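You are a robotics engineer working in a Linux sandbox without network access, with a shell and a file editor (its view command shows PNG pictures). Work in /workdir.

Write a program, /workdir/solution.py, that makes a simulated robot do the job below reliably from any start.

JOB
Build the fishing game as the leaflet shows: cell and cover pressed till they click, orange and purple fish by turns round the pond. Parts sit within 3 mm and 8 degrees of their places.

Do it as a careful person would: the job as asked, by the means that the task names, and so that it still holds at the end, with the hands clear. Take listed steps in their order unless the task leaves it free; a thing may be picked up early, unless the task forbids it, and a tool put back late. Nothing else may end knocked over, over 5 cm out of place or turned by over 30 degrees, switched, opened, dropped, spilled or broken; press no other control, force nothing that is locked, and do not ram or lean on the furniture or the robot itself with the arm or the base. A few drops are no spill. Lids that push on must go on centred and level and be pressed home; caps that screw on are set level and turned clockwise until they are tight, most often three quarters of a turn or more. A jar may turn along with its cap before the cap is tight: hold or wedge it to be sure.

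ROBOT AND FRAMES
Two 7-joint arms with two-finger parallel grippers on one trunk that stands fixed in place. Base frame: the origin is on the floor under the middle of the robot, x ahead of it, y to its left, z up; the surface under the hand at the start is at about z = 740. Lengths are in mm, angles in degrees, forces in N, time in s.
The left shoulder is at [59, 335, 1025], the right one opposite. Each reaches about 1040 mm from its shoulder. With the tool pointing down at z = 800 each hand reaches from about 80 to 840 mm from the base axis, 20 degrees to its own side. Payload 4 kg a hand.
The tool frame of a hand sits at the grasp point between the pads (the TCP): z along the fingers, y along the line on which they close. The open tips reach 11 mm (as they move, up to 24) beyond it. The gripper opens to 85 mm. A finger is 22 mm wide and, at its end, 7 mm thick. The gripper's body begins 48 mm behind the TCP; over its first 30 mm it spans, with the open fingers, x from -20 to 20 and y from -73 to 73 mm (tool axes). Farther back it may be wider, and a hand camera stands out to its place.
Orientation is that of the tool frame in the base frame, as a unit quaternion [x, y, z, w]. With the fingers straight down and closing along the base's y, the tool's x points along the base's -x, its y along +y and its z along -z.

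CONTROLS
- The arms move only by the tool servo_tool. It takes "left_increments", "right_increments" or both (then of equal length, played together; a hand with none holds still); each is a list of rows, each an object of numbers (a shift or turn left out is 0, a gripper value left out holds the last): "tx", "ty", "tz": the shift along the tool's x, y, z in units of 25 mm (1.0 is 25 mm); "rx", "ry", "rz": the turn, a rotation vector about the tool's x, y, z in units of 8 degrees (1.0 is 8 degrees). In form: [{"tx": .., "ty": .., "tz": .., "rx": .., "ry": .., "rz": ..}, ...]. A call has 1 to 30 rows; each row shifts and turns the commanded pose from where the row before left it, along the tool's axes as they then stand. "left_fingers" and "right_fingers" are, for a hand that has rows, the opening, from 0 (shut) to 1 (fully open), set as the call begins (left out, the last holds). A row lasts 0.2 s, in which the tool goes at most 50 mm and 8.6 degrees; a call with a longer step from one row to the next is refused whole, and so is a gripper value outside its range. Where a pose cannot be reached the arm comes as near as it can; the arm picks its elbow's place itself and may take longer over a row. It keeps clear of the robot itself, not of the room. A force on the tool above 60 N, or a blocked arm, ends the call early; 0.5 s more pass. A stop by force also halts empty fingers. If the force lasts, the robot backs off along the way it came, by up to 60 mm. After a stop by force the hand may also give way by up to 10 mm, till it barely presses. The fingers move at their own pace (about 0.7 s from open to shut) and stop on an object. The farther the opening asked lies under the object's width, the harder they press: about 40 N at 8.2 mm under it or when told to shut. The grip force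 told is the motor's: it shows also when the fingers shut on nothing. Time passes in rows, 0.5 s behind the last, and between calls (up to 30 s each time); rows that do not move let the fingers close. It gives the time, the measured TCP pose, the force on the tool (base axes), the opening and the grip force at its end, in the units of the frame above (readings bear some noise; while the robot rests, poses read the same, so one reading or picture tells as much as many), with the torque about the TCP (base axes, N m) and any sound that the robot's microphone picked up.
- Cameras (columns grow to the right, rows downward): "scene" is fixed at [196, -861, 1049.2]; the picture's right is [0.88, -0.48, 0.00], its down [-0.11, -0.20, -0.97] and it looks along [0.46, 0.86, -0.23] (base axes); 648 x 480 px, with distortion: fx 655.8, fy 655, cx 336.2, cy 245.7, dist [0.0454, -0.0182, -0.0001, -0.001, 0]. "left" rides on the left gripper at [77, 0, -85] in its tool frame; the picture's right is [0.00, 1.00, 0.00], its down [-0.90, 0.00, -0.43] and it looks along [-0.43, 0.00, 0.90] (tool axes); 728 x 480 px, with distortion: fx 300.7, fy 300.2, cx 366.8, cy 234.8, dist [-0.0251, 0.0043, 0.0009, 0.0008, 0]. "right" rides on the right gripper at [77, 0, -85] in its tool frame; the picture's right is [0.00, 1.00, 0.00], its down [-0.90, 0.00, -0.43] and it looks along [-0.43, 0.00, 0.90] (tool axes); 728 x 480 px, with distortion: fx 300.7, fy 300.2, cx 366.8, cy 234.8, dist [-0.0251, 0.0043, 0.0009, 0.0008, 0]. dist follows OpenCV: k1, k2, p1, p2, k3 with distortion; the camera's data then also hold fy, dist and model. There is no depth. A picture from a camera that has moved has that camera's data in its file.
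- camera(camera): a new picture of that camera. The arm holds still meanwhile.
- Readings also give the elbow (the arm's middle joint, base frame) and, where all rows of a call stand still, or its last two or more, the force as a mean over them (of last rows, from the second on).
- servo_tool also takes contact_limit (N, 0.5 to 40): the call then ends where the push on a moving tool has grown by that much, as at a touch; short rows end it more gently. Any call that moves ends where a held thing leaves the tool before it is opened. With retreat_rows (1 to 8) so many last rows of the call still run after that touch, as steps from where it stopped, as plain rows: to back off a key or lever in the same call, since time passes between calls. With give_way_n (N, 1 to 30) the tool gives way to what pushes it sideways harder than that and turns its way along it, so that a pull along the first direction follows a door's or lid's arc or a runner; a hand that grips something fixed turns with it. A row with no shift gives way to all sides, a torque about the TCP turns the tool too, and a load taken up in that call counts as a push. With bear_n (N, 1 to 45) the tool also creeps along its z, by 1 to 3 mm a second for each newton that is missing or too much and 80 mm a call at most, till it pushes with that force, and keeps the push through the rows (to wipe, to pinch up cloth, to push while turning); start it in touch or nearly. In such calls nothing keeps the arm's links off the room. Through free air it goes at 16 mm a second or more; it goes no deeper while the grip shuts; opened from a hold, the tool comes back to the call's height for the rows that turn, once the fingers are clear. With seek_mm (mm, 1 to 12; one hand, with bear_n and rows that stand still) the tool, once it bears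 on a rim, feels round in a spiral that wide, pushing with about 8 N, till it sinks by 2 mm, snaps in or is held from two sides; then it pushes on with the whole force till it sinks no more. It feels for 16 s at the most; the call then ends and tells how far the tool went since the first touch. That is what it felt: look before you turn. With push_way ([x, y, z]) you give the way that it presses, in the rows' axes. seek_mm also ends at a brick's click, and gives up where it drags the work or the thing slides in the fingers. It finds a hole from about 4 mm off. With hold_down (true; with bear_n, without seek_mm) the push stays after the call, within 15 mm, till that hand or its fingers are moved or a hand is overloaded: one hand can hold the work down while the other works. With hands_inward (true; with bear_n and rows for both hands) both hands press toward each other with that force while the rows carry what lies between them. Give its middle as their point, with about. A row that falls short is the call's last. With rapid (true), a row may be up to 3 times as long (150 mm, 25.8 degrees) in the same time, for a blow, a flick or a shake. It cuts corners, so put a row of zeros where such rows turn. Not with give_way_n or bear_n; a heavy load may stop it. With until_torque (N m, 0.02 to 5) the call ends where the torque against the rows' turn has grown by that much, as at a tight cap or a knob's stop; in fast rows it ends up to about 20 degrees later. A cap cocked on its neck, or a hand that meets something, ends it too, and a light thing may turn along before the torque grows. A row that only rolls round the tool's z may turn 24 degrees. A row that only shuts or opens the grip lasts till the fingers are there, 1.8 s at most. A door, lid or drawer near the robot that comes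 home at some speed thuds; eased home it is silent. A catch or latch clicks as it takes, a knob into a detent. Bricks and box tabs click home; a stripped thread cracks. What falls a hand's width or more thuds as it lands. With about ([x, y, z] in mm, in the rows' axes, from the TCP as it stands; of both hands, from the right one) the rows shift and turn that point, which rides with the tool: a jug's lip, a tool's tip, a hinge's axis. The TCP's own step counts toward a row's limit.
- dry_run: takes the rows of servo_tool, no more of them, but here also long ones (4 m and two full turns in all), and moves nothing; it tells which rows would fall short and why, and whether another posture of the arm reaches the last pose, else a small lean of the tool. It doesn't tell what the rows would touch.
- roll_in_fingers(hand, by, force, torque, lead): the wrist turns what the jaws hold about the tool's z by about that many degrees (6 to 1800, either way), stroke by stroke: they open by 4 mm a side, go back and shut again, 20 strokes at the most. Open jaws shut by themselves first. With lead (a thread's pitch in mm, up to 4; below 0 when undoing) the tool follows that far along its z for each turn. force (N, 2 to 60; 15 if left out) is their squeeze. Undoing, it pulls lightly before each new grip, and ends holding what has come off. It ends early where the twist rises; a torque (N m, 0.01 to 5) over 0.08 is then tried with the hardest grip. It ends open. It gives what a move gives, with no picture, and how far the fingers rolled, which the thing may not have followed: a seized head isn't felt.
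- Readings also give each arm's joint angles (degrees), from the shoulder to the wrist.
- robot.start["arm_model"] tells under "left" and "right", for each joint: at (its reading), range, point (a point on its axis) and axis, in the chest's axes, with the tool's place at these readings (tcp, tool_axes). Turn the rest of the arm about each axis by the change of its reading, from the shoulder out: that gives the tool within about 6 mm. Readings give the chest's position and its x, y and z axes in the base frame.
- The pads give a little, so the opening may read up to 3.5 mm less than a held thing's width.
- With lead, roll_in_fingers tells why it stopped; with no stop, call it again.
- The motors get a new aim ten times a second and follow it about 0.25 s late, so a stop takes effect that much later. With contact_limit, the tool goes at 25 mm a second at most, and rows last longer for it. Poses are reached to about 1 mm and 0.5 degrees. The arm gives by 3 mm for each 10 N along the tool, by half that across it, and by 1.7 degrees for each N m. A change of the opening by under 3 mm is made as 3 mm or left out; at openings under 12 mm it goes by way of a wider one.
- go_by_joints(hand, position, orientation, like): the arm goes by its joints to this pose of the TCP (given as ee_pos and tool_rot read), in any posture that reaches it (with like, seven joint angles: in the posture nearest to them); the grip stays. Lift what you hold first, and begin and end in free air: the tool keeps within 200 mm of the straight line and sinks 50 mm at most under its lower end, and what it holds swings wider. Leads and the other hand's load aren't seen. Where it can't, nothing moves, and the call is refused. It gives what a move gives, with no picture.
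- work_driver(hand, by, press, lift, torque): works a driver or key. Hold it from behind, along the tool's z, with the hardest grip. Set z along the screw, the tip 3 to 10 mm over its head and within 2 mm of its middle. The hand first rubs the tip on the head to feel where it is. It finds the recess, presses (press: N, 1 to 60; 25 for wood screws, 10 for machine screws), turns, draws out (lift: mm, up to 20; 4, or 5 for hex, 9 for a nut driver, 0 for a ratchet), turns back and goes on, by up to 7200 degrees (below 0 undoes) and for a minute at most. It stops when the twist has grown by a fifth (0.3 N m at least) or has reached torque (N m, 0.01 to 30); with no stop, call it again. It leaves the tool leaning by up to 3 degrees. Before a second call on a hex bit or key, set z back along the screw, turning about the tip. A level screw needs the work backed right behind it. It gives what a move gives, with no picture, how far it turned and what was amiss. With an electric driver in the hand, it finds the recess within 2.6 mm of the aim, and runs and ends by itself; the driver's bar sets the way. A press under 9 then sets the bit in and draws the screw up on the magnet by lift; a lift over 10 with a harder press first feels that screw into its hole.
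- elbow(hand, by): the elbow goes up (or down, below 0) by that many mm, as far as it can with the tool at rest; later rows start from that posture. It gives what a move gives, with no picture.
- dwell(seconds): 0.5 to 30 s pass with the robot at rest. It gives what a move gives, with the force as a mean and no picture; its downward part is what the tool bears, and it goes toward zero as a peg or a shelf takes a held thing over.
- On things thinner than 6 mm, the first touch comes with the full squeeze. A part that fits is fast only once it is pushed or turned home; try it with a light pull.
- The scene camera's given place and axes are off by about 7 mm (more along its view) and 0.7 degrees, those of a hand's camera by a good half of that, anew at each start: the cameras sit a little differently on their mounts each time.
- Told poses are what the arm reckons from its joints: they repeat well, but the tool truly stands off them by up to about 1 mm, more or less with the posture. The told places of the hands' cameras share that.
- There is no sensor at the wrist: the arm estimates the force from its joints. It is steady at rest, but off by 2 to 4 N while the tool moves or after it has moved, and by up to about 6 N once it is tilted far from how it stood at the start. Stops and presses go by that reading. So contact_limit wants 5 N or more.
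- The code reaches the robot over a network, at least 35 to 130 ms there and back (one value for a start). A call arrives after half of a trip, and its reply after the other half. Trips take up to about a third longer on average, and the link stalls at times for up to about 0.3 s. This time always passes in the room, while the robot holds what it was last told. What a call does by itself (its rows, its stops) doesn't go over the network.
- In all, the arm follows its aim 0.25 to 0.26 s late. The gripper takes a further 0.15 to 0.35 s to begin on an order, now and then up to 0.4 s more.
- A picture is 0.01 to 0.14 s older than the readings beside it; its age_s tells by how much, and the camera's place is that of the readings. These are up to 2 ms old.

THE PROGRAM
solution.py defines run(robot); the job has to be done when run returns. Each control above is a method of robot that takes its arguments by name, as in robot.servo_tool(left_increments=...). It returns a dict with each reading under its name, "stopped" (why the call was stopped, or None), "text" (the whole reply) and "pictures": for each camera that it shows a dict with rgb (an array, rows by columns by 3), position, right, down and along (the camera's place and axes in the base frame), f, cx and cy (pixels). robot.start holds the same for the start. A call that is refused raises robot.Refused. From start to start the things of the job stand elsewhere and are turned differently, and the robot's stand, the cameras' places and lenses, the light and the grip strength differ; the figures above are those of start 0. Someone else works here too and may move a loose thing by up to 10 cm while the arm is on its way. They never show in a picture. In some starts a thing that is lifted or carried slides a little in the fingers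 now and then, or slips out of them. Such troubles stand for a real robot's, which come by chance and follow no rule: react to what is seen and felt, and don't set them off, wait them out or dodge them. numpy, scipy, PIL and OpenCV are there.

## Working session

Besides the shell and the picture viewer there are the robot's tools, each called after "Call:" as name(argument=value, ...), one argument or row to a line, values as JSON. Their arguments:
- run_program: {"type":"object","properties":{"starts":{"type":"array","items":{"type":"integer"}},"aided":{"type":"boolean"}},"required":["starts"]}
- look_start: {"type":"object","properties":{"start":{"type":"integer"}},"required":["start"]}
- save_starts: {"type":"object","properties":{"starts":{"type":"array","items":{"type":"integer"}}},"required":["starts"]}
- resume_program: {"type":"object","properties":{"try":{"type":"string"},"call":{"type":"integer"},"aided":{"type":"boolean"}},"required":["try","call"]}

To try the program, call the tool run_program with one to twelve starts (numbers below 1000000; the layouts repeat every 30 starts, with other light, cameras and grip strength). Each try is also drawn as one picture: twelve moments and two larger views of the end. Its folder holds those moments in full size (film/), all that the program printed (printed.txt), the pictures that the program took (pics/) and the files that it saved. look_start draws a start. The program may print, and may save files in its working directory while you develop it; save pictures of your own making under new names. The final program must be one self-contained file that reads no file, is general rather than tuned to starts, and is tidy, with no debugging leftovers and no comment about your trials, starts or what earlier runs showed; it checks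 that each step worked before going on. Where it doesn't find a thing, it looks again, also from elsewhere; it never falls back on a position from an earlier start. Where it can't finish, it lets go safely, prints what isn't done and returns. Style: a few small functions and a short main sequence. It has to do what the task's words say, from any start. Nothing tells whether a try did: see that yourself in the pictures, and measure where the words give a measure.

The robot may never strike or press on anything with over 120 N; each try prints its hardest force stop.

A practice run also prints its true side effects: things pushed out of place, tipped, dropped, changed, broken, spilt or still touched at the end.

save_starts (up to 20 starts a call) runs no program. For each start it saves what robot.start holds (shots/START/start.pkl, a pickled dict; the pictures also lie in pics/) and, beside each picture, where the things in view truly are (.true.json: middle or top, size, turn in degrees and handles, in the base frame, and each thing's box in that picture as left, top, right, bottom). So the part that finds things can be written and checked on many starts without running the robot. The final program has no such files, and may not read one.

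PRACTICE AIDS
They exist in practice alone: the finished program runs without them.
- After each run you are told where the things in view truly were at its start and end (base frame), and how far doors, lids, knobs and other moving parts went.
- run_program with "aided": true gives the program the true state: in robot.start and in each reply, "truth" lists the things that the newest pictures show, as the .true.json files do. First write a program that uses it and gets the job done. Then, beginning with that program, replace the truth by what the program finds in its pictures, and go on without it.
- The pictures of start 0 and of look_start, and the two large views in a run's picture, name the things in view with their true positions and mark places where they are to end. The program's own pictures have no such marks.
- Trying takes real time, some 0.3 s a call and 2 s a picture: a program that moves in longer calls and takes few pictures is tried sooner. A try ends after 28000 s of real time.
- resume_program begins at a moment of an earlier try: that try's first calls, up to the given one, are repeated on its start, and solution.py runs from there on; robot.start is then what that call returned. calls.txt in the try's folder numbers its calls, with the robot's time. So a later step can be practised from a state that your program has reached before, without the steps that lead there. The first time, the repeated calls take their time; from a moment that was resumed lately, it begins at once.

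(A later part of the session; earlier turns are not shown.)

View /workdir/v/a.png

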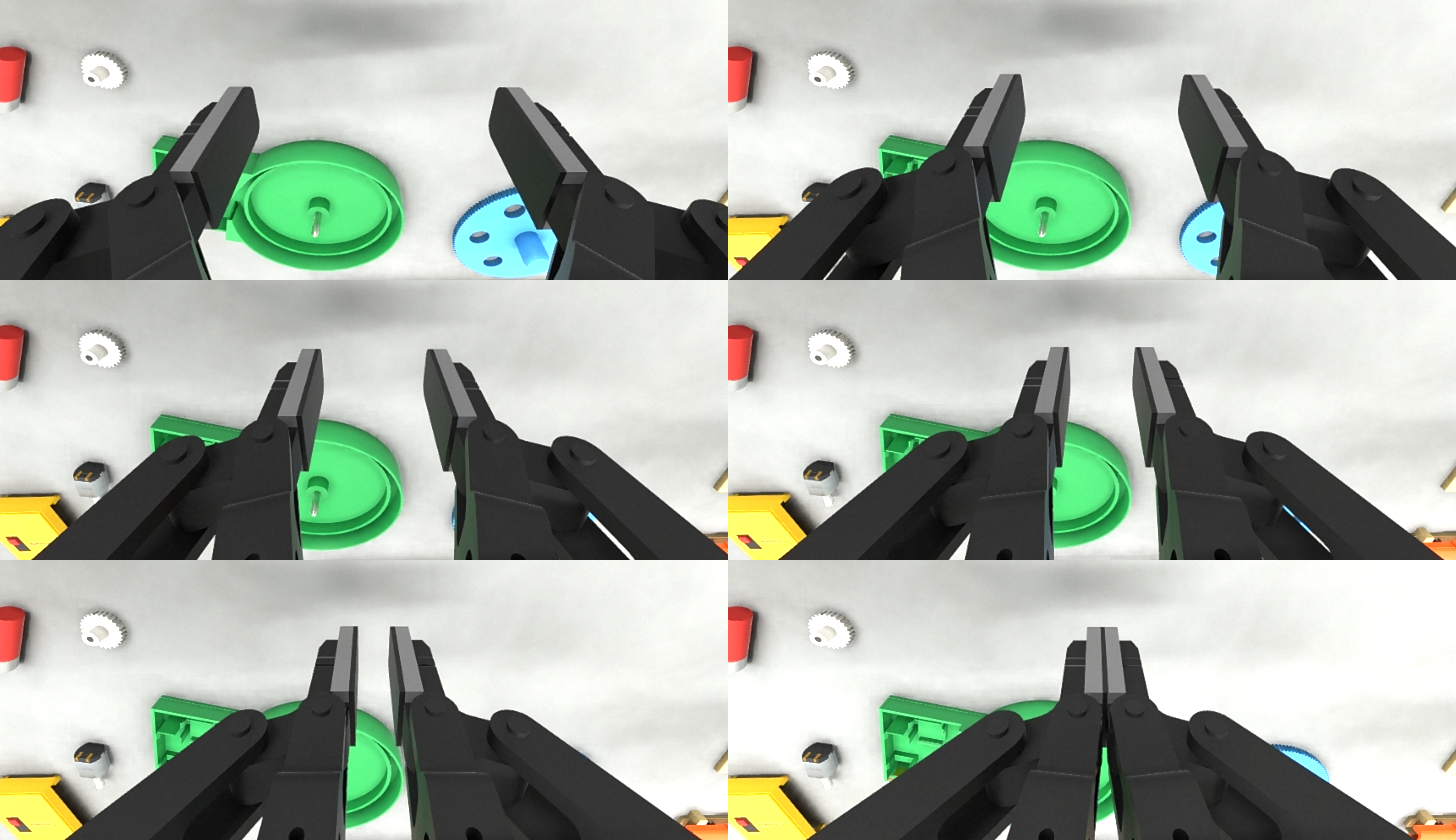

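View /workdir/v/b.png

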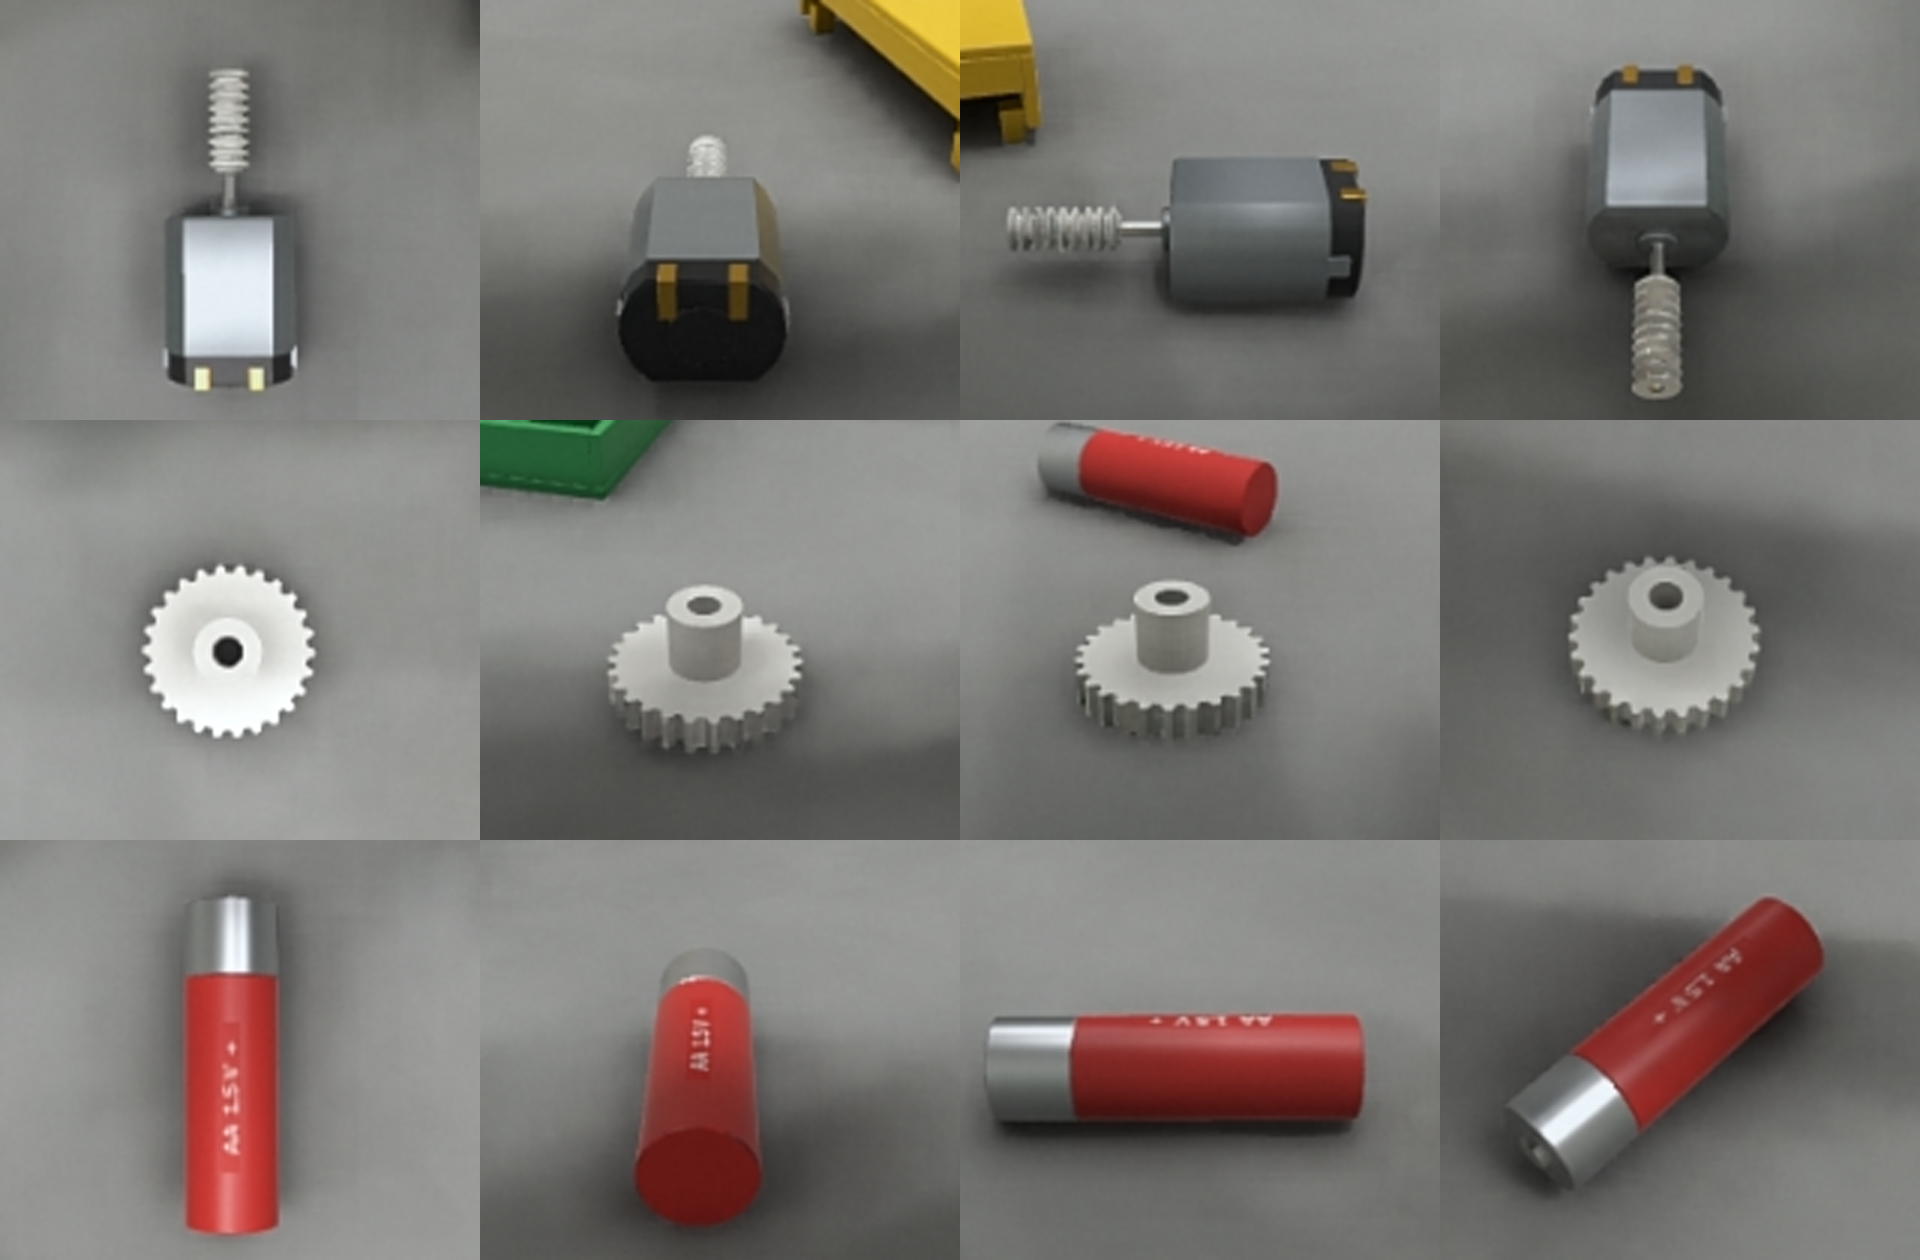

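```bash
cd /workdir; python3 -c "
import pickle,cv2,numpy as np
o=pickle.load(open('runs/005_start24/explore.pkl','rb'))
D={n:p['rgb'][:,:,::-1] for n,p,*_ in o}
def L(n): return cv2.resize(D[n][135:345,237:497],None,fx=3,fy=3,interpolation=cv2.INTER_CUBIC)[::-1,::-1]
cv2.imwrite('v/a.png',np.vstack([np.hstack([L(n) for n in ns]) for ns in [('box_0_25','box_-270_25'),('box_-180_25','box_-90_25')]]))
def L(n): return cv2.resize(D[n][150:330,247:487],None,fx=2.4,fy=2.4,interpolation=cv2.INTER_CUBIC)[::-1,::-1]
cv2.imwrite('v/b.png',np.vstack([np.hstack([L(n) for n in ns]) for ns in [('cover_0_35','cover_-90_35','cover_-180_10'),('fish_0_40','fish_0_10','disc_20_40')]]))
"
```

```text
(no output)
```

View /workdir/v/a.png

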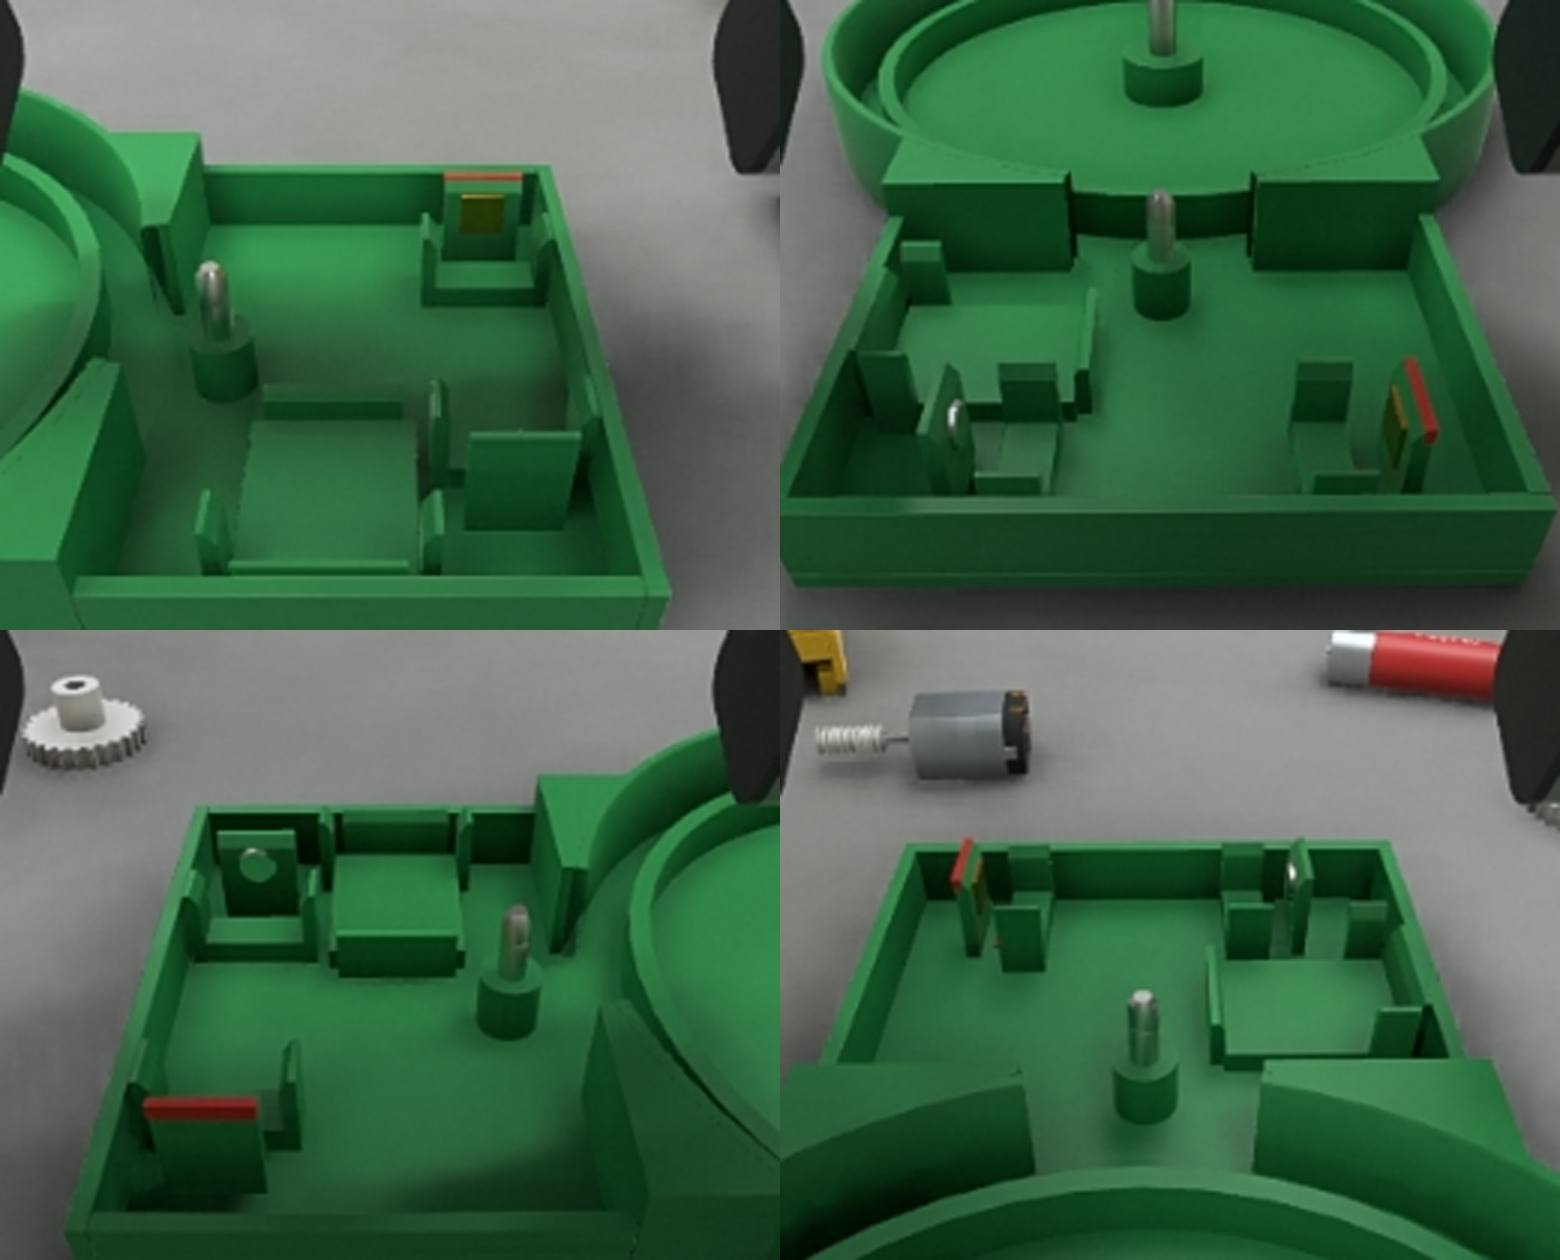

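View /workdir/v/b.png

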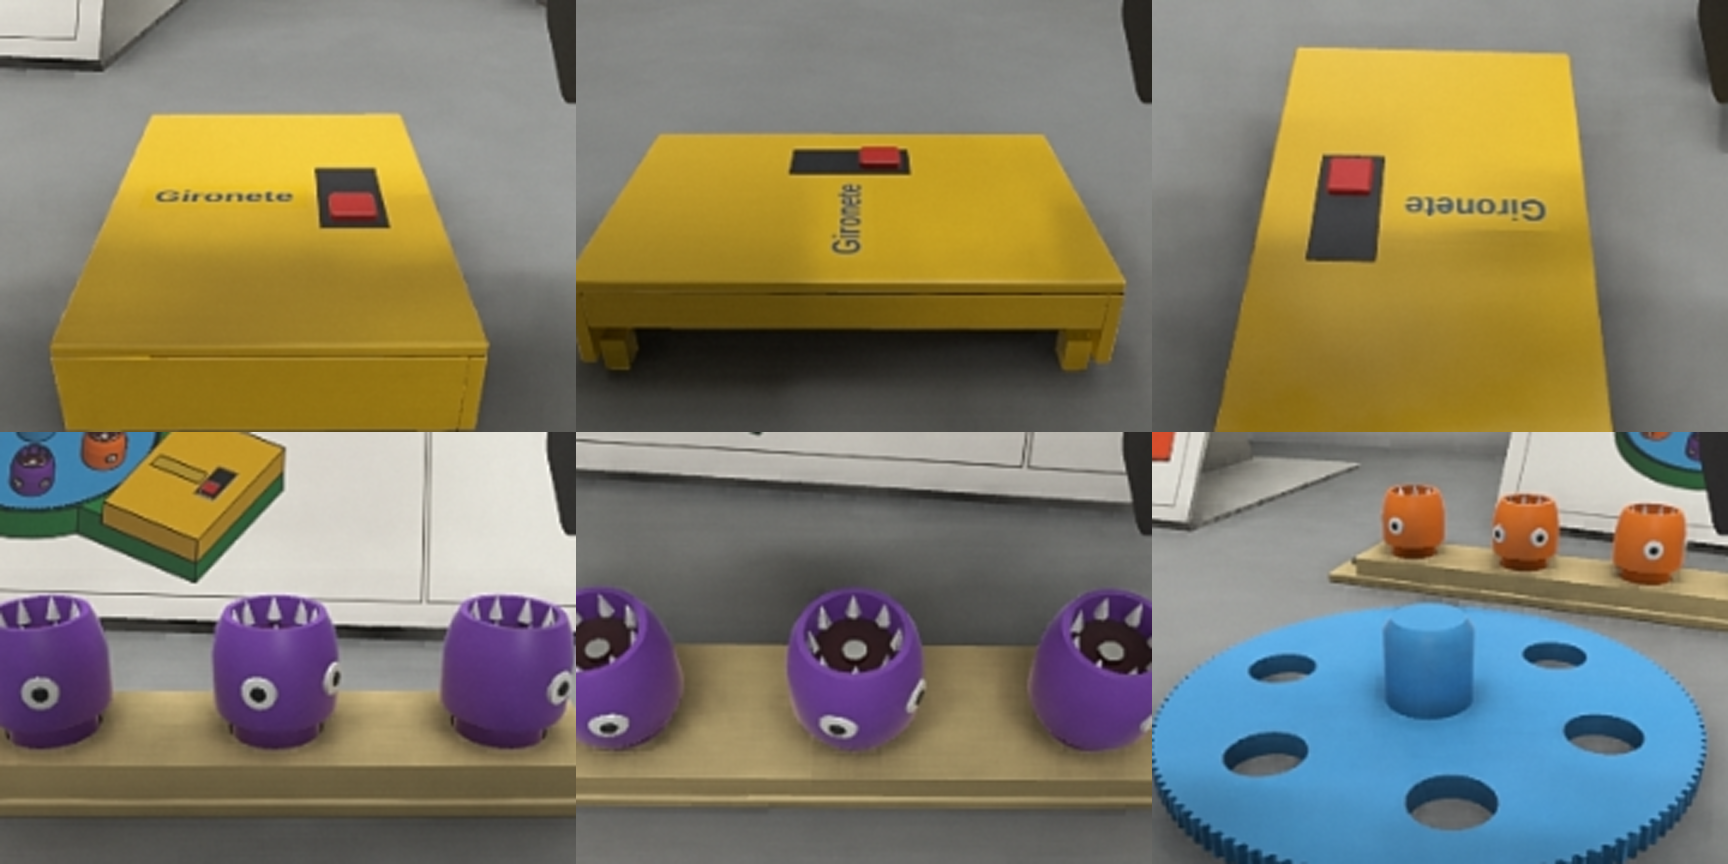

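```bash
cd /workdir; cat > dev/v0.py <<'EOF'
import numpy as np, cv2, pickle
from scipy.spatial.transform import Rotation as Rot
from scipy.ndimage import map_coordinates
np.set_printoptions(precision=2, suppress=True, linewidth=170)

def frame(p=(0,0,0), r=(0,0,0)):
    T=np.eye(4); T[:3,:3]=Rot.from_rotvec(r,degrees=True).as_matrix(); T[:3,3]=p; return T
def twist(x): return frame(x[:3],x[3:6])
inv=np.linalg.inv
def apply(T,P): return np.asarray(P,float)@T[:3,:3].T+T[:3,3]
def box(x0,x1,y0,y1,z0,z1): return np.array([(x,y,z) for x in (x0,x1) for y in (y0,y1) for z in (z0,z1)],float)
def lathe(*prof,n=48,at=(0,0)):
    a=np.arange(n)*2*np.pi/n
    return np.vstack([np.c_[at[0]+r*np.cos(a),at[1]+r*np.sin(a),np.full(n,z)] for r,z in prof])
class Pic:
    def __init__(s,d,gap=85):
        s.d=d; s.rgb=d['rgb']; s.gap=gap
        R=Rot.from_matrix(np.c_[d['right'],d['down'],d['along']]).as_matrix()
        s.T=np.eye(4); s.T[:3,:3]=R; s.T[:3,3]=d['position']
        s.K=np.array([[d['f'],0,d['cx']],[0,d['fy'],d['cy']],[0,0,1]])
        im=cv2.undistort(d['rgb'],s.K,np.array(d['dist'])).astype(np.float32); s.und=im.astype(np.uint8)
        im=cv2.GaussianBlur(im,(0,0),0.6)
        r,g,b=im.transpose(2,0,1); t=r+g+b+30
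        L=np.log(t)
        s.ch=dict(green=3*(g-np.maximum(r,b))/t, dark=-L, light=L, any=L, blue=2*(b-r)/t, yellow=2*(np.minimum(r,g)-b)/t, red=1.5*(r-g)/t, purple=3*(b-g)/t, orange=1.5*(r-b)/t, notB=-np.log(b+10), lin=t/400, ldark=-t/400)
    def px(s,C): return C[:,:2]/C[:,2:]*[s.K[0,0],s.K[1,1]]+s.K[:2,2]
    def mask(s,solids,V,grow=0):
        m=np.zeros(s.rgb.shape[:2],np.uint8)
        for S in solids:
            C=apply(V,S); C[:,2]=np.maximum(C[:,2],5)
            cv2.fillConvexPoly(m,cv2.convexHull(np.round(s.px(C)*16).astype(np.int32)),1,shift=4)
        return cv2.dilate(m,np.ones((2*grow+1,)*2,np.uint8)) if grow else m
def look(img,uv,order=1,cval=0): return map_coordinates(img,[uv[...,1],uv[...,0]],order=order,cval=cval)
def contour(pic,solids,V,hidden,step=2.5):
    """returns (solid index, vertex a, vertex b, fraction), uv, normals"""
    own=pic.mask(solids,V); A=np.vstack(solids); off=0; out=[]
    for S in solids:
        uv=pic.px(apply(V,S)); i=cv2.convexHull(uv.astype(np.float32),returnPoints=False).ravel(); j=np.roll(i,-1)
        d=uv[j]-uv[i]; L=np.hypot(*d.T); c=np.r_[0,np.cumsum(L)]
        t=np.arange(step/2,c[-1],step); k=np.searchsorted(c,t)-1
        out.append(np.c_[i[k]+off,j[k]+off,(t-c[k])/L[k],d[k,1]/L[k],-d[k,0]/L[k]]); off+=len(S)
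    o=np.vstack(out); i,j,f,n=o[:,0].astype(int),o[:,1].astype(int),o[:,2:3],o[:,3:]
    uv=pic.px(apply(V,A[i]*(1-f)+A[j]*f))
    ok=(look(own,uv+2*n,0)==0)&(look(hidden,uv,0,1)==0)
    return (i[ok],j[ok],f[ok]),uv[ok],n[ok]
def search(pic,ch,uv,n,reach,thr=0.05):
    t=np.arange(-reach-1,reach+1.01,0.5)
    pr=look(pic.ch[ch],uv[:,None]+t[:,None]*n[:,None])
    g=pr[:,:-2]-pr[:,2:]; t=t[1:-1]
    if ch in('any','lin'): g=np.abs(g)
    k=np.argmax((g*(1-0.3*(t/reach)**2))[:,1:-1],1)+1; r=np.arange(len(k))
    a,b,c=g[r,k-1],g[r,k],g[r,k+1]
    ok=(b>thr)&(b>=a)&(b>=c)
    return t[k]+0.25*(a-c)/np.minimum(a-2*b+c,-1e-9),ok
def tip(gap): return 11+57.5*np.sqrt(1-((gap/2-5.7)/57.5)**2)-44
def hand_solids(gap):
    h=gap/2; z=tip(gap); out=[]
    for s in (1,-1):
        out+=[box(-11,11,s*h,s*(h+7),z-38,z), np.vstack([box(-8,8,s*h,s*(h+11),z-38,z-4),box(-14,14,s*(h-1),s*(h+22),z-55,z-36)]),
              np.vstack([box(-20,20,s*max(h-2,1),s*(h+34),z-60,z-40),box(-20,20,s*2,s*70,-80,-75)])]
    return out+[box(-32,32,-35,35,-80,-62)]
def fit(scene,sigma,reaches,x0=None,scale=0.5,draw=None):
    """scene(x) -> list of (pic, channel, solids, V, hidden)"""
    sigma=np.array(sigma,float); x=np.zeros(len(sigma)) if x0 is None else np.array(x0,float)
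    for reach in reaches:
        M=[]
        for pic,ch,solids,V,hid in scene(x):
            (i,j,f),uv,n=contour(pic,solids,V,hid()); d,ok=search(pic,ch,uv,n,reach) if len(uv) else (np.zeros(0),np.zeros(0,bool))
            M.append((i[ok],j[ok],f[ok],(uv+d[:,None]*n)[ok],n[ok],len(ok)))
        def res(x,split=False):
            o=[]
            for (pic,ch,solids,V,hid),(i,j,f,q,n,_) in zip(scene(x),M):
                A=np.vstack(solids); o.append(((pic.px(apply(V,A[i]*(1-f)+A[j]*f))-q)*n).sum(1))
            return o if split else np.concatenate(o)
        r=res(x); J=np.stack([(res(x+e*0.01)-r)/0.01 for e in np.eye(len(x))],1); dx=np.zeros(len(x))
        for it in range(6):
            w=1/(1+((r+J@dx)/max(scale,reach/5))**2)
            H=J.T@(J*w[:,None])+np.diag(sigma**-2.)
            dx=-np.linalg.solve(H,J.T@(w*r)+x/sigma**2)
        x=x+dx
    return x,res(x,True),M,np.sqrt(np.diag(inv(H)))
def draw(pic,items,z=2):
    im=cv2.resize(pic.und[:,:,::-1],None,fx=z,fy=z,interpolation=cv2.INTER_CUBIC)
    for uv,c in items:
        for p in uv: cv2.circle(im,tuple(np.round(((p+.5)*z-.5)*16).astype(int)),10,c,-1,cv2.LINE_AA,4)
    return im
EOF
cat > dev/g1.py <<'EOF'
from v0 import *
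o=pickle.load(open('../runs/005_start24/explore.pkl','rb'))
P={n:Pic(p,g) for n,p,_,_,g in o}
Ms=[]
for n,p,tp,tR,g in o:
    Tt=np.eye(4); Tt[:3,:3]=tR; Tt[:3,3]=tp; Ms.append(inv(Tt)@P[n].T)
print(np.mean([m[:3,3] for m in Ms],0), np.std([m[:3,3] for m in Ms],0)); np.set_printoptions(precision=4); print(Rot.from_matrix([m[:3,:3] for m in Ms]).mean().as_matrix()); np.set_printoptions(precision=2)
a=np.arcsin(0.4292); MOUNT=np.array([[0,-np.cos(a),-np.sin(a),77],[1,0,0,0],[0,-np.sin(a),np.cos(a),-85],[0,0,0,1]])
names=[n for n in P if n[:3] in('box','pon')]
T0=frame([573,-121,740],[0,0,-105])@frame([-30,0,0])
def tub(g):
    return [lathe((70.5+g[0],0),(70.5+g[0],20+g[1]),n=96),box(60,130.5+g[2],-43-g[3],43+g[3],0,14+g[4]),box(55,71.5+g[5],-43-g[3],43+g[3],0,20+g[1])]
def scene(x):
    T=T0@twist(np.r_[x[6:9],0,0,x[9]]); D=twist(x[:6]); S=tub(x[10:16]); out=[]
    for k,n in enumerate(names):
        p=P[n]; e=x[16+6*k:22+6*k] if len(x)>16 else np.zeros(6)
        C=frame(e[:3])@p.T@D@frame(r=e[3:])
        out.append((p,'green',S,inv(C)@T,lambda p=p:p.mask(hand_solids(p.gap),inv(MOUNT@D),5)))
    return out
if __name__=='__main__':
    x,r,M,sd=fit(scene,[5]*3+[1]*3+[3,3,3,3]+[2,4,2,2,4,3],[20,12,8,5,3,3,2])
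    print(x,sd,sep='\n'); print([round(float(np.median(abs(a))),2) for a in r])
    x,r,M,sd=fit(scene,[5]*3+[1]*3+[3,3,3,3]+[2,4,2,2,4,3]+[.3,.3,.3,.03,.03,.03]*len(names),[3,2],x0=np.r_[x,np.zeros(6*len(names))])
    print(x[:16],sd[:16],sep='\n'); print([round(float(np.median(abs(a))),2) for a in r]); 
    for n,e in zip(names,x[16:].reshape(-1,6)): print(n,e)
    pickle.dump(x,open('g1.pkl','wb'))
    ims=[]
    for k in (2,16):
        p,ch,S,V,h=scene(x)[k]; _,uv,_=contour(p,S,V,h())
        im=draw(p,[(uv,(0,0,255))]); im[cv2.resize(h(),None,fx=2,fy=2)>0,0]+=60; ims.append(im[100:800])
    cv2.imwrite('../v/a.png',np.vstack(ims))
EOF
cd dev; time python3 g1.py
```

```text
[ 76.82  -0.44 -85.24] [0.76 0.68 0.27]
[[ 0.0007 -0.9025 -0.4307]
 [ 1.      0.0006  0.0005]
 [-0.0002 -0.4307  0.9025]]
[-2.7   1.76 11.58 -0.2   0.05 -0.07  2.47  0.28  0.9   0.41 -0.19 -1.28 -0.6   0.24 -4.63 -1.22]
[0.04 0.05 0.1  0.02 0.01 0.02 0.03 0.03 0.05 0.02 0.03 0.07 0.06 0.03 0.09 0.09]
[0.39, 0.34, 0.19, 0.29, 0.26, 1.05, 0.48, 0.24, 0.42, 0.52, 0.34, 0.36, 0.39, 0.43, 0.33, 0.27, 0.31, 0.33, 0.46]
[-2.55  1.73 11.84 -0.19  0.02 -0.06  2.57  0.37  1.18  0.37 -0.09 -1.95 -0.53  0.34 -5.11 -0.87]
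[0.12 0.17 0.34 0.03 0.04 0.06 0.13 0.11 0.27 0.07 0.11 0.12 0.21 0.07 0.14 0.14]
[0.13, 0.17, 0.14, 0.17, 0.2, 0.21, 0.14, 0.19, 0.26, 0.22, 0.18, 0.24, 0.27, 0.2, 0.26, 0.14, 0.26, 0.17, 0.17]
box_0_0 [-0.2  -0.31 -0.08  0.01 -0.01 -0.01]
box_0_-25 [-0.08  0.48 -0.52  0.    0.01  0.01]
box_0_25 [ 0.43  0.24 -0.55  0.01  0.01 -0.01]
box_-45_0 [-0.28 -0.36  0.32 -0.02 -0.02 -0.03]
box_-90_0 [ 0.19 -0.1   0.46  0.02  0.01 -0.  ]
box_-90_-25 [-0.08  0.16 -0.56  0.   -0.01  0.02]
box_-90_25 [-0.28  0.27  0.18  0.01 -0.   -0.02]
box_-135_0 [ 0.05 -0.32  0.15 -0.02  0.02  0.02]
box_-180_0 [ 0.12 -0.05 -0.12  0.01 -0.01  0.02]
box_-180_25 [ 0.28  0.17 -0.01  0.    0.01 -0.05]
box_-225_0 [ 0.25 -0.25  0.29  0.    0.01  0.01]
box_-270_0 [-0.37  0.19 -0.21  0.01 -0.    0.01]
box_-270_25 [-0.13  0.28 -0.18 -0.01  0.01 -0.  ]
pond_-270_0 [ 0.11  0.08  0.13 -0.01 -0.01  0.01]
pond_-180_0 [-0.09  0.02  0.29 -0.01  0.01 -0.01]
pond_-90_0 [ 0.06 -0.11  0.13 -0.   -0.    0.  ]
pond_0_0 [-0.15 -0.05  0.25 -0.   -0.    0.02]
pond_0_-25 [ 0.16 -0.04  0.3  -0.   -0.01 -0.  ]
pond_0_30 [ 0.01 -0.3  -0.29  0.01 -0.01  0.02]
real	0m2.412s
user	0m1.903s
sys	0m0.992s
```

View /workdir/v/a.png

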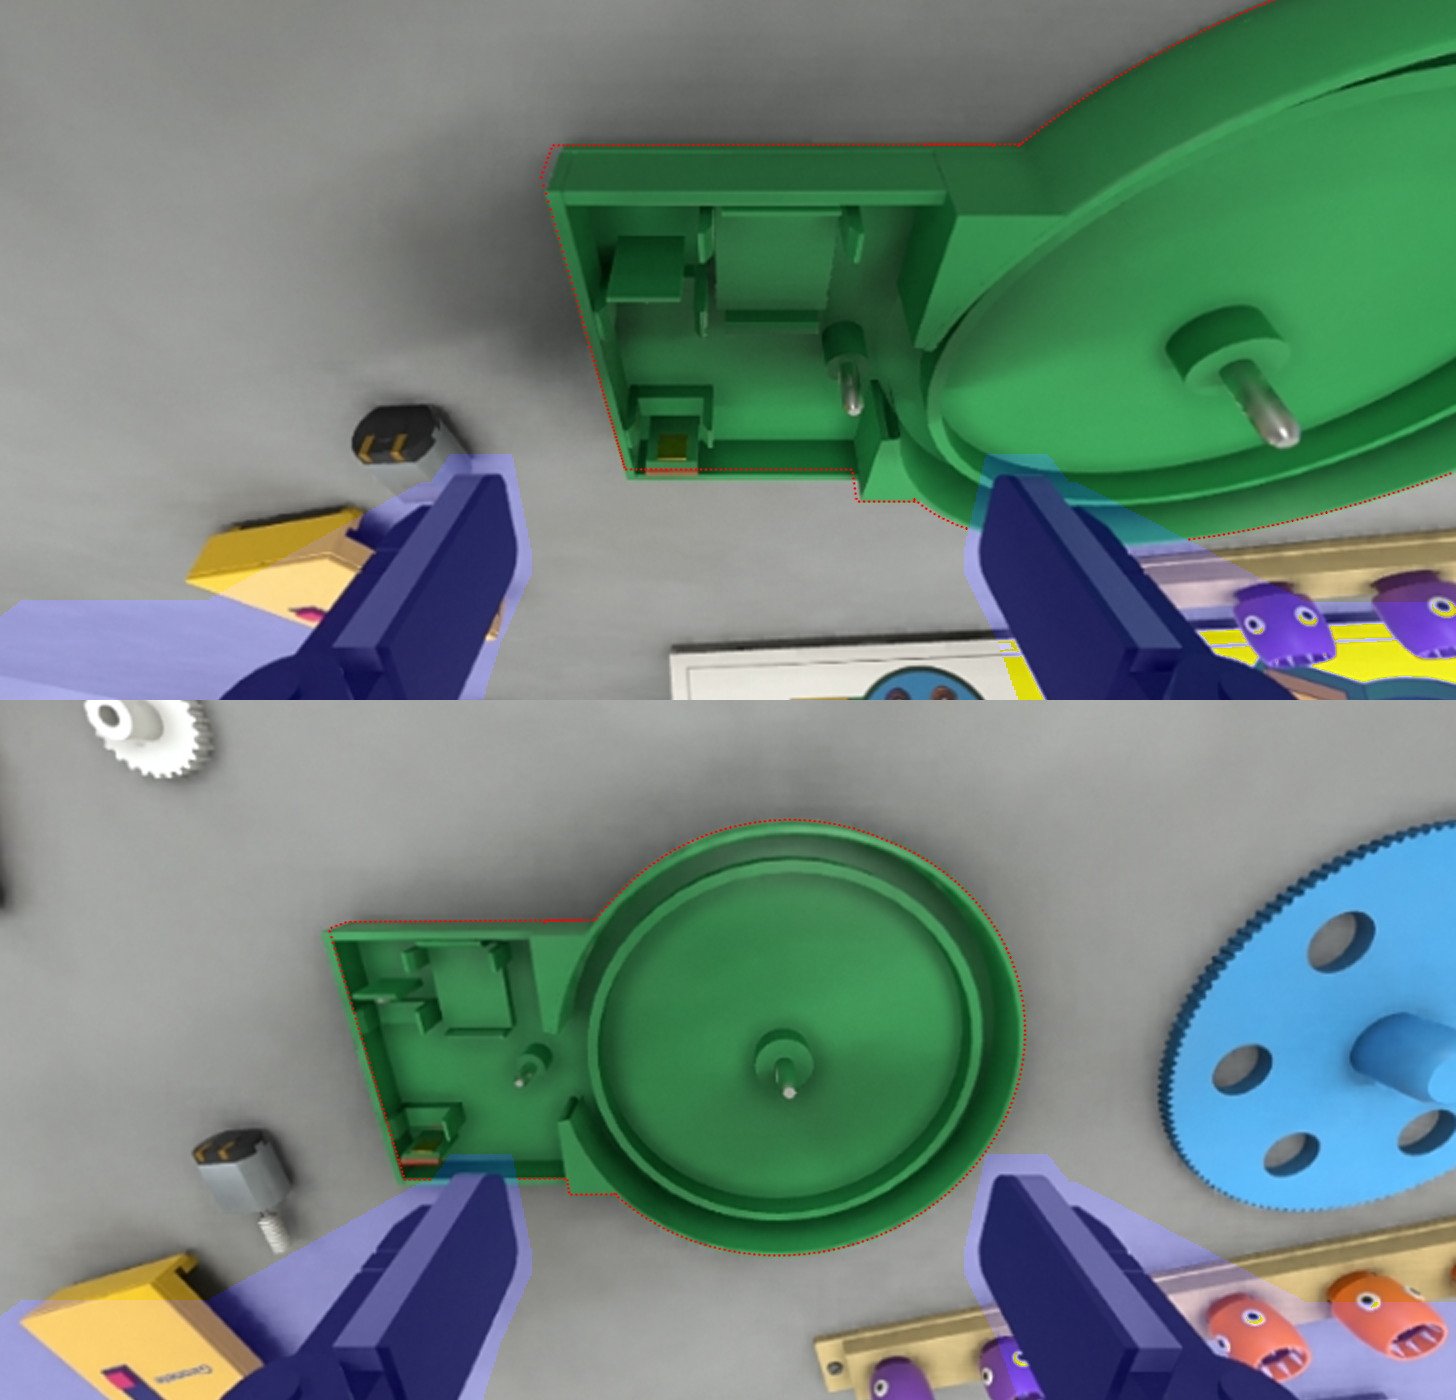

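```bash
cd /workdir/dev; cat > g2.py <<'EOF'
from g1 import *
for (n,*_),m in list(zip(o,Ms))[:16]: print(n,m[:3,3],Rot.from_matrix(MOUNT[:3,:3].T@m[:3,:3]).as_rotvec(degrees=True),P[n].d['age_s'])
x0=np.zeros(16); x0[:10]=pickle.load(open('g1.pkl','rb'))[:10]; x0[11]=-1.5; x0[14]=-1.5
x,r,M,sd=fit(scene,[15]*3+[1]*3+[3,3,3,3]+[2,4,2,2,4,3],[5,3,3,2],x0=x0)
x,r,M,sd=fit(scene,[15]*3+[1]*3+[3,3,3,3]+[2,4,2,2,4,3]+[.3,.3,.3,.03,.03,.03]*len(names),[3,2,2],x0=np.r_[x,np.zeros(6*len(names))])
print(x[:16],sd[:16],sep='\n'); print([round(float(np.median(abs(a))),2) for a in r]); print(x[16:].reshape(-1,6)[:,:3].std(0))
pickle.dump(x,open('g1.pkl','wb'))
EOF
python3 g2.py
```

```text
[ 76.82  -0.44 -85.24] [0.76 0.68 0.27]
[[ 0.0007 -0.9025 -0.4307]
 [ 1.      0.0006  0.0005]
 [-0.0002 -0.4307  0.9025]]
fing85 [ 77.77  -0.7  -85.24] [-0.15 -0.01 -0.03] 0.044
fing60 [ 77.47  -0.8  -85.15] [-0.16 -0.01  0.  ] 0.038
fing40 [ 77.27  -1.1  -84.95] [-0.15 -0.   -0.01] 0.045
fing25 [ 77.69  -0.6  -85.27] [-0.16 -0.04 -0.07] 0.026
fing12 [ 77.57  -0.7  -85.15] [-0.11 -0.02 -0.05] 0.053
fing0 [ 77.57  -0.7  -85.15] [-0.11 -0.02 -0.05] 0.037
box_0_0 [ 76.98  -0.99 -85.35] [-0.08 -0.01 -0.06] 0.028
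box_0_-25 [ 77.7   -0.6  -85.33] [-0.09 -0.06 -0.11] 0.025
box_0_25 [ 77.03  -1.31 -85.39] [-0.09  0.14 -0.01] 0.045
box_-45_0 [ 76.11  -1.09 -85.33] [-0.1   0.07 -0.05] 0.038
box_-90_0 [ 75.78  -0.77 -85.14] [-0.12  0.08 -0.11] 0.042
box_-90_-25 [ 76.31  -0.49 -85.38] [-0.08  0.03 -0.05] 0.032
box_-90_25 [ 75.71  -0.24 -84.79] [-0.05  0.02 -0.04] 0.035
box_-135_0 [ 75.63   0.52 -85.29] [-0.07 -0.06 -0.02] 0.034
box_-180_0 [ 76.45   1.05 -85.46] [ 0.02 -0.01  0.05] 0.029
box_-180_25 [ 76.22   1.05 -84.99] [-0.12 -0.01  0.03] 0.045
[-2.81  2.17 11.48 -0.1   0.07 -0.06  2.49  0.26  1.36  0.3  -0.19 -1.69 -0.5   0.17 -1.61 -1.17]
[0.11 0.16 0.34 0.03 0.04 0.05 0.13 0.11 0.27 0.06 0.11 0.12 0.2  0.07 0.13 0.14]
[0.12, 0.15, 0.22, 0.16, 0.17, 0.13, 0.12, 0.17, 0.19, 0.2, 0.17, 0.15, 0.18, 0.16, 0.2, 0.11, 0.27, 0.1, 0.21]
[0.2  0.18 0.16]
```

```bash
cd /workdir/dev; cat > g3.py <<'EOF'
from g1 import *
x=pickle.load(open('g1.pkl','rb'))
T=T0@twist(np.r_[x[6:9],0,0,x[9]]); D=twist(x[:6])
V={n:s[3] for n,s in zip(names,scene(x))}
def ray(n,u,v,Vm):
    p=P[n]; q=cv2.undistortPoints(np.array([[[u,v]]],float),p.K,np.array(p.d['dist'])).ravel()
    C=inv(Vm); d=C[:3,:3]@np.r_[q,1]; return C[:3,3],d/np.linalg.norm(d)
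def tri(rays):
    A=sum(np.eye(3)-np.outer(d,d) for c,d in rays); b=sum((np.eye(3)-np.outer(d,d))@c for c,d in rays); X=np.linalg.solve(A,b)
    return X,max(np.linalg.norm(np.cross(X-c,d)) for c,d in rays)
def pick(X,Y):
    n=[['box_0_25','box_-270_25'],['box_-180_25','box_-90_25']][Y//630][X//780]
    return ray(n,237+(779-X%780+.5)/3-.5,135+(629-Y%630+.5)/3-.5,V[n])
if __name__=='__main__':
  for k,ps in {'gearpin':[(209,266),(1161,194),(517,910),(1143,995)],'boss':[(221,338),(1161,256),(510,975),(1145,1060)],
  'red-x':[(445,177),(1411,360),(256,1104),(958,883)],'red+x':[(521,177),(1432,436),(146,1104),(969,842)],
  'minus-x':[(469,433),(295,832)],'minus+x':[(580,433),(219,832),(1301,841)],
  'floor-x+y':[(250,420),(1226,1055),(465,935)],'floor+x+y':[(416,420),(1222,961),(330,935)],'floor-x-y':[(459,855),(908,305)],
  'front-x':[(264,385),(456,932),(1094,290),(1216,1022)],'front+x':[(404,385),(340,932),(1088,372),(1211,948)],
  'rear-x':[(231,563),(449,812)],'rear+x':[(408,563),(344,812)],
  'mtab-x front':[(206,491),(941,243),(1378,1009)],'mtab-x rear':[(903,243),(1420,1009)],'mtab+x front':[(436,491),(906,353),(1352,904)],
  'ctab-x-y +':[(437,379),(1056,364),(1229,905)],'ctab-x-y -':[(1000,364),(1274,905),(314,872)],
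  'ctab-x+y +':[(426,215),(1353,361),(995,908)],'ctab-x+y -':[(1297,361),(1040,908),(296,1042)],'ctab+x+y +':[(546,213),(1011,846)],'ctab+x+y -':[(1049,846),(143,1043)],
  'saddle':[(436,262),(1347,421)],'wedge+':[(142,227),(1254,174),(625,1000)],'wedge corner':[(200,134),(1438,181)],'inner corner floor':[(209,226),(1408,268)]}.items():
    print(k,*tri([pick(*p) for p in ps]))
  # pin tops as bright blobs
  for name,g in [('gear pin',(77,0,22)),('centre pin',(0,0,30))]:
    rays=[]
    for n in ['box_0_-25','box_-90_-25','pond_0_-25','pond_0_0','pond_-90_0','pond_-180_0','pond_-270_0','box_0_0','box_-90_0','box_-180_0','box_-270_0']:
        p=P[n]; uv=p.px(apply(V[n],[g]))[0]; u,v=np.round(uv).astype(int)
        if not(10<u<700 and 10<v<470) or p.mask(hand_solids(85),inv(MOUNT@D),5)[v,u]: continue
        w=p.und[v-7:v+8,u-7:u+8].min(2).astype(float); w=np.clip(w-(w.max()*.75),0,None); yy,xx=np.mgrid[-7:8,-7:8]
        q=np.array([u+(w*xx).sum()/w.sum(),v+(w*yy).sum()/w.sum(),1]); C=inv(V[n]); d=C[:3,:3]@inv(p.K)@q; rays.append((C[:3,3],d/np.linalg.norm(d)))
    print(name,len(rays),*tri(rays))
  # top view, rectified at z=13 with a 5 mm grid
  ims=[]
  for n,z in (('box_0_-25',13),):
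    s=12; gx,gy=np.meshgrid(np.arange(60,135,1/s),np.arange(46,-46,-1/s)); p=P[n]
    uv=p.px(apply(V[n],np.c_[gx.ravel(),gy.ravel(),np.full(gx.size,z)])).reshape(*gx.shape,2).astype(np.float32)
    im=cv2.remap(p.und[:,:,::-1].copy(),uv,None,cv2.INTER_CUBIC)
    for a in range(60,135,5):
        cv2.putText(im,str(a),((a-60)*s-8,12),0,.4,(0,0,0))
        for b in range(-45,46,5): cv2.circle(im,((a-60)*s,(46-b)*s),1,(0,0,255),-1); cv2.putText(im,str(b),(2,(46-b)*s+4),0,.4,(0,0,0))
    print(inv(V[n])[:3,3]); cv2.imwrite('../v/a.png',im)
EOF
python3 g3.py | tail -n +5
```

```text
gearpin [79.02 -0.14 21.99] 0.1940478105863257
boss [78.88 -0.3  10.44] 0.4897786038370907
red-x [110.84  29.71  17.74] 0.45298194898924987
red+x [122.95  29.72  17.63] 0.332184394195023
minus-x [110.65 -25.97  18.2 ] 0.0005321252022408338
minus+x [122.56 -26.11  17.86] 0.558998821641607
floor-x+y [ 83.96 -12.5    6.84] 1.1742421407678223
floor+x+y [104.99 -12.82   6.85] 1.0718902048985852
floor-x-y [ 83.51 -38.56   5.46] 0.08772905598955305
front-x [ 86.06 -10.1   10.31] 0.38603863757392515
front+x [103.58 -10.04  10.07] 0.6055570946129264
rear-x [ 85.76 -39.6   13.64] 0.22575225364727136
rear+x [103.68 -39.67  13.67] 0.11123135099749583
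mtab-x front [ 82.5  -31.98  15.8 ] 0.13686619744417838
mtab-x rear [ 82.28 -37.59  15.85] 0.011548134096111095
mtab+x front [106.69 -32.06  15.69] 0.34591832607297074
ctab-x-y + [107.83 -13.19  14.66] 0.25096729681094204
ctab-x-y - [107.59 -20.14  14.7 ] 0.25895477523932536
ctab-x+y + [107.76  23.74  14.73] 0.32022404904110535
ctab-x+y - [107.53  16.77  14.73] 0.3179091191484118
ctab+x+y + [126.2   23.53  14.73] 0.4015643270268824
ctab+x+y - [126.37  16.75  14.3 ] 0.1580619437234995
saddle [109.63  23.87   5.99] 0.293207831049798
wedge+ [67.11 14.21 18.68] 0.4190175608497015
wedge corner [70.69 42.46 18.86] 0.1875921292815268
inner corner floor [70.33 40.57  2.03] 0.36238095839308915
gear pin 11 [78.81  0.03 21.98] 0.7616720234453335
centre pin 9 [-0.03 -0.3  28.34] 0.9791135757795252
[100.49   0.03 147.79]
```

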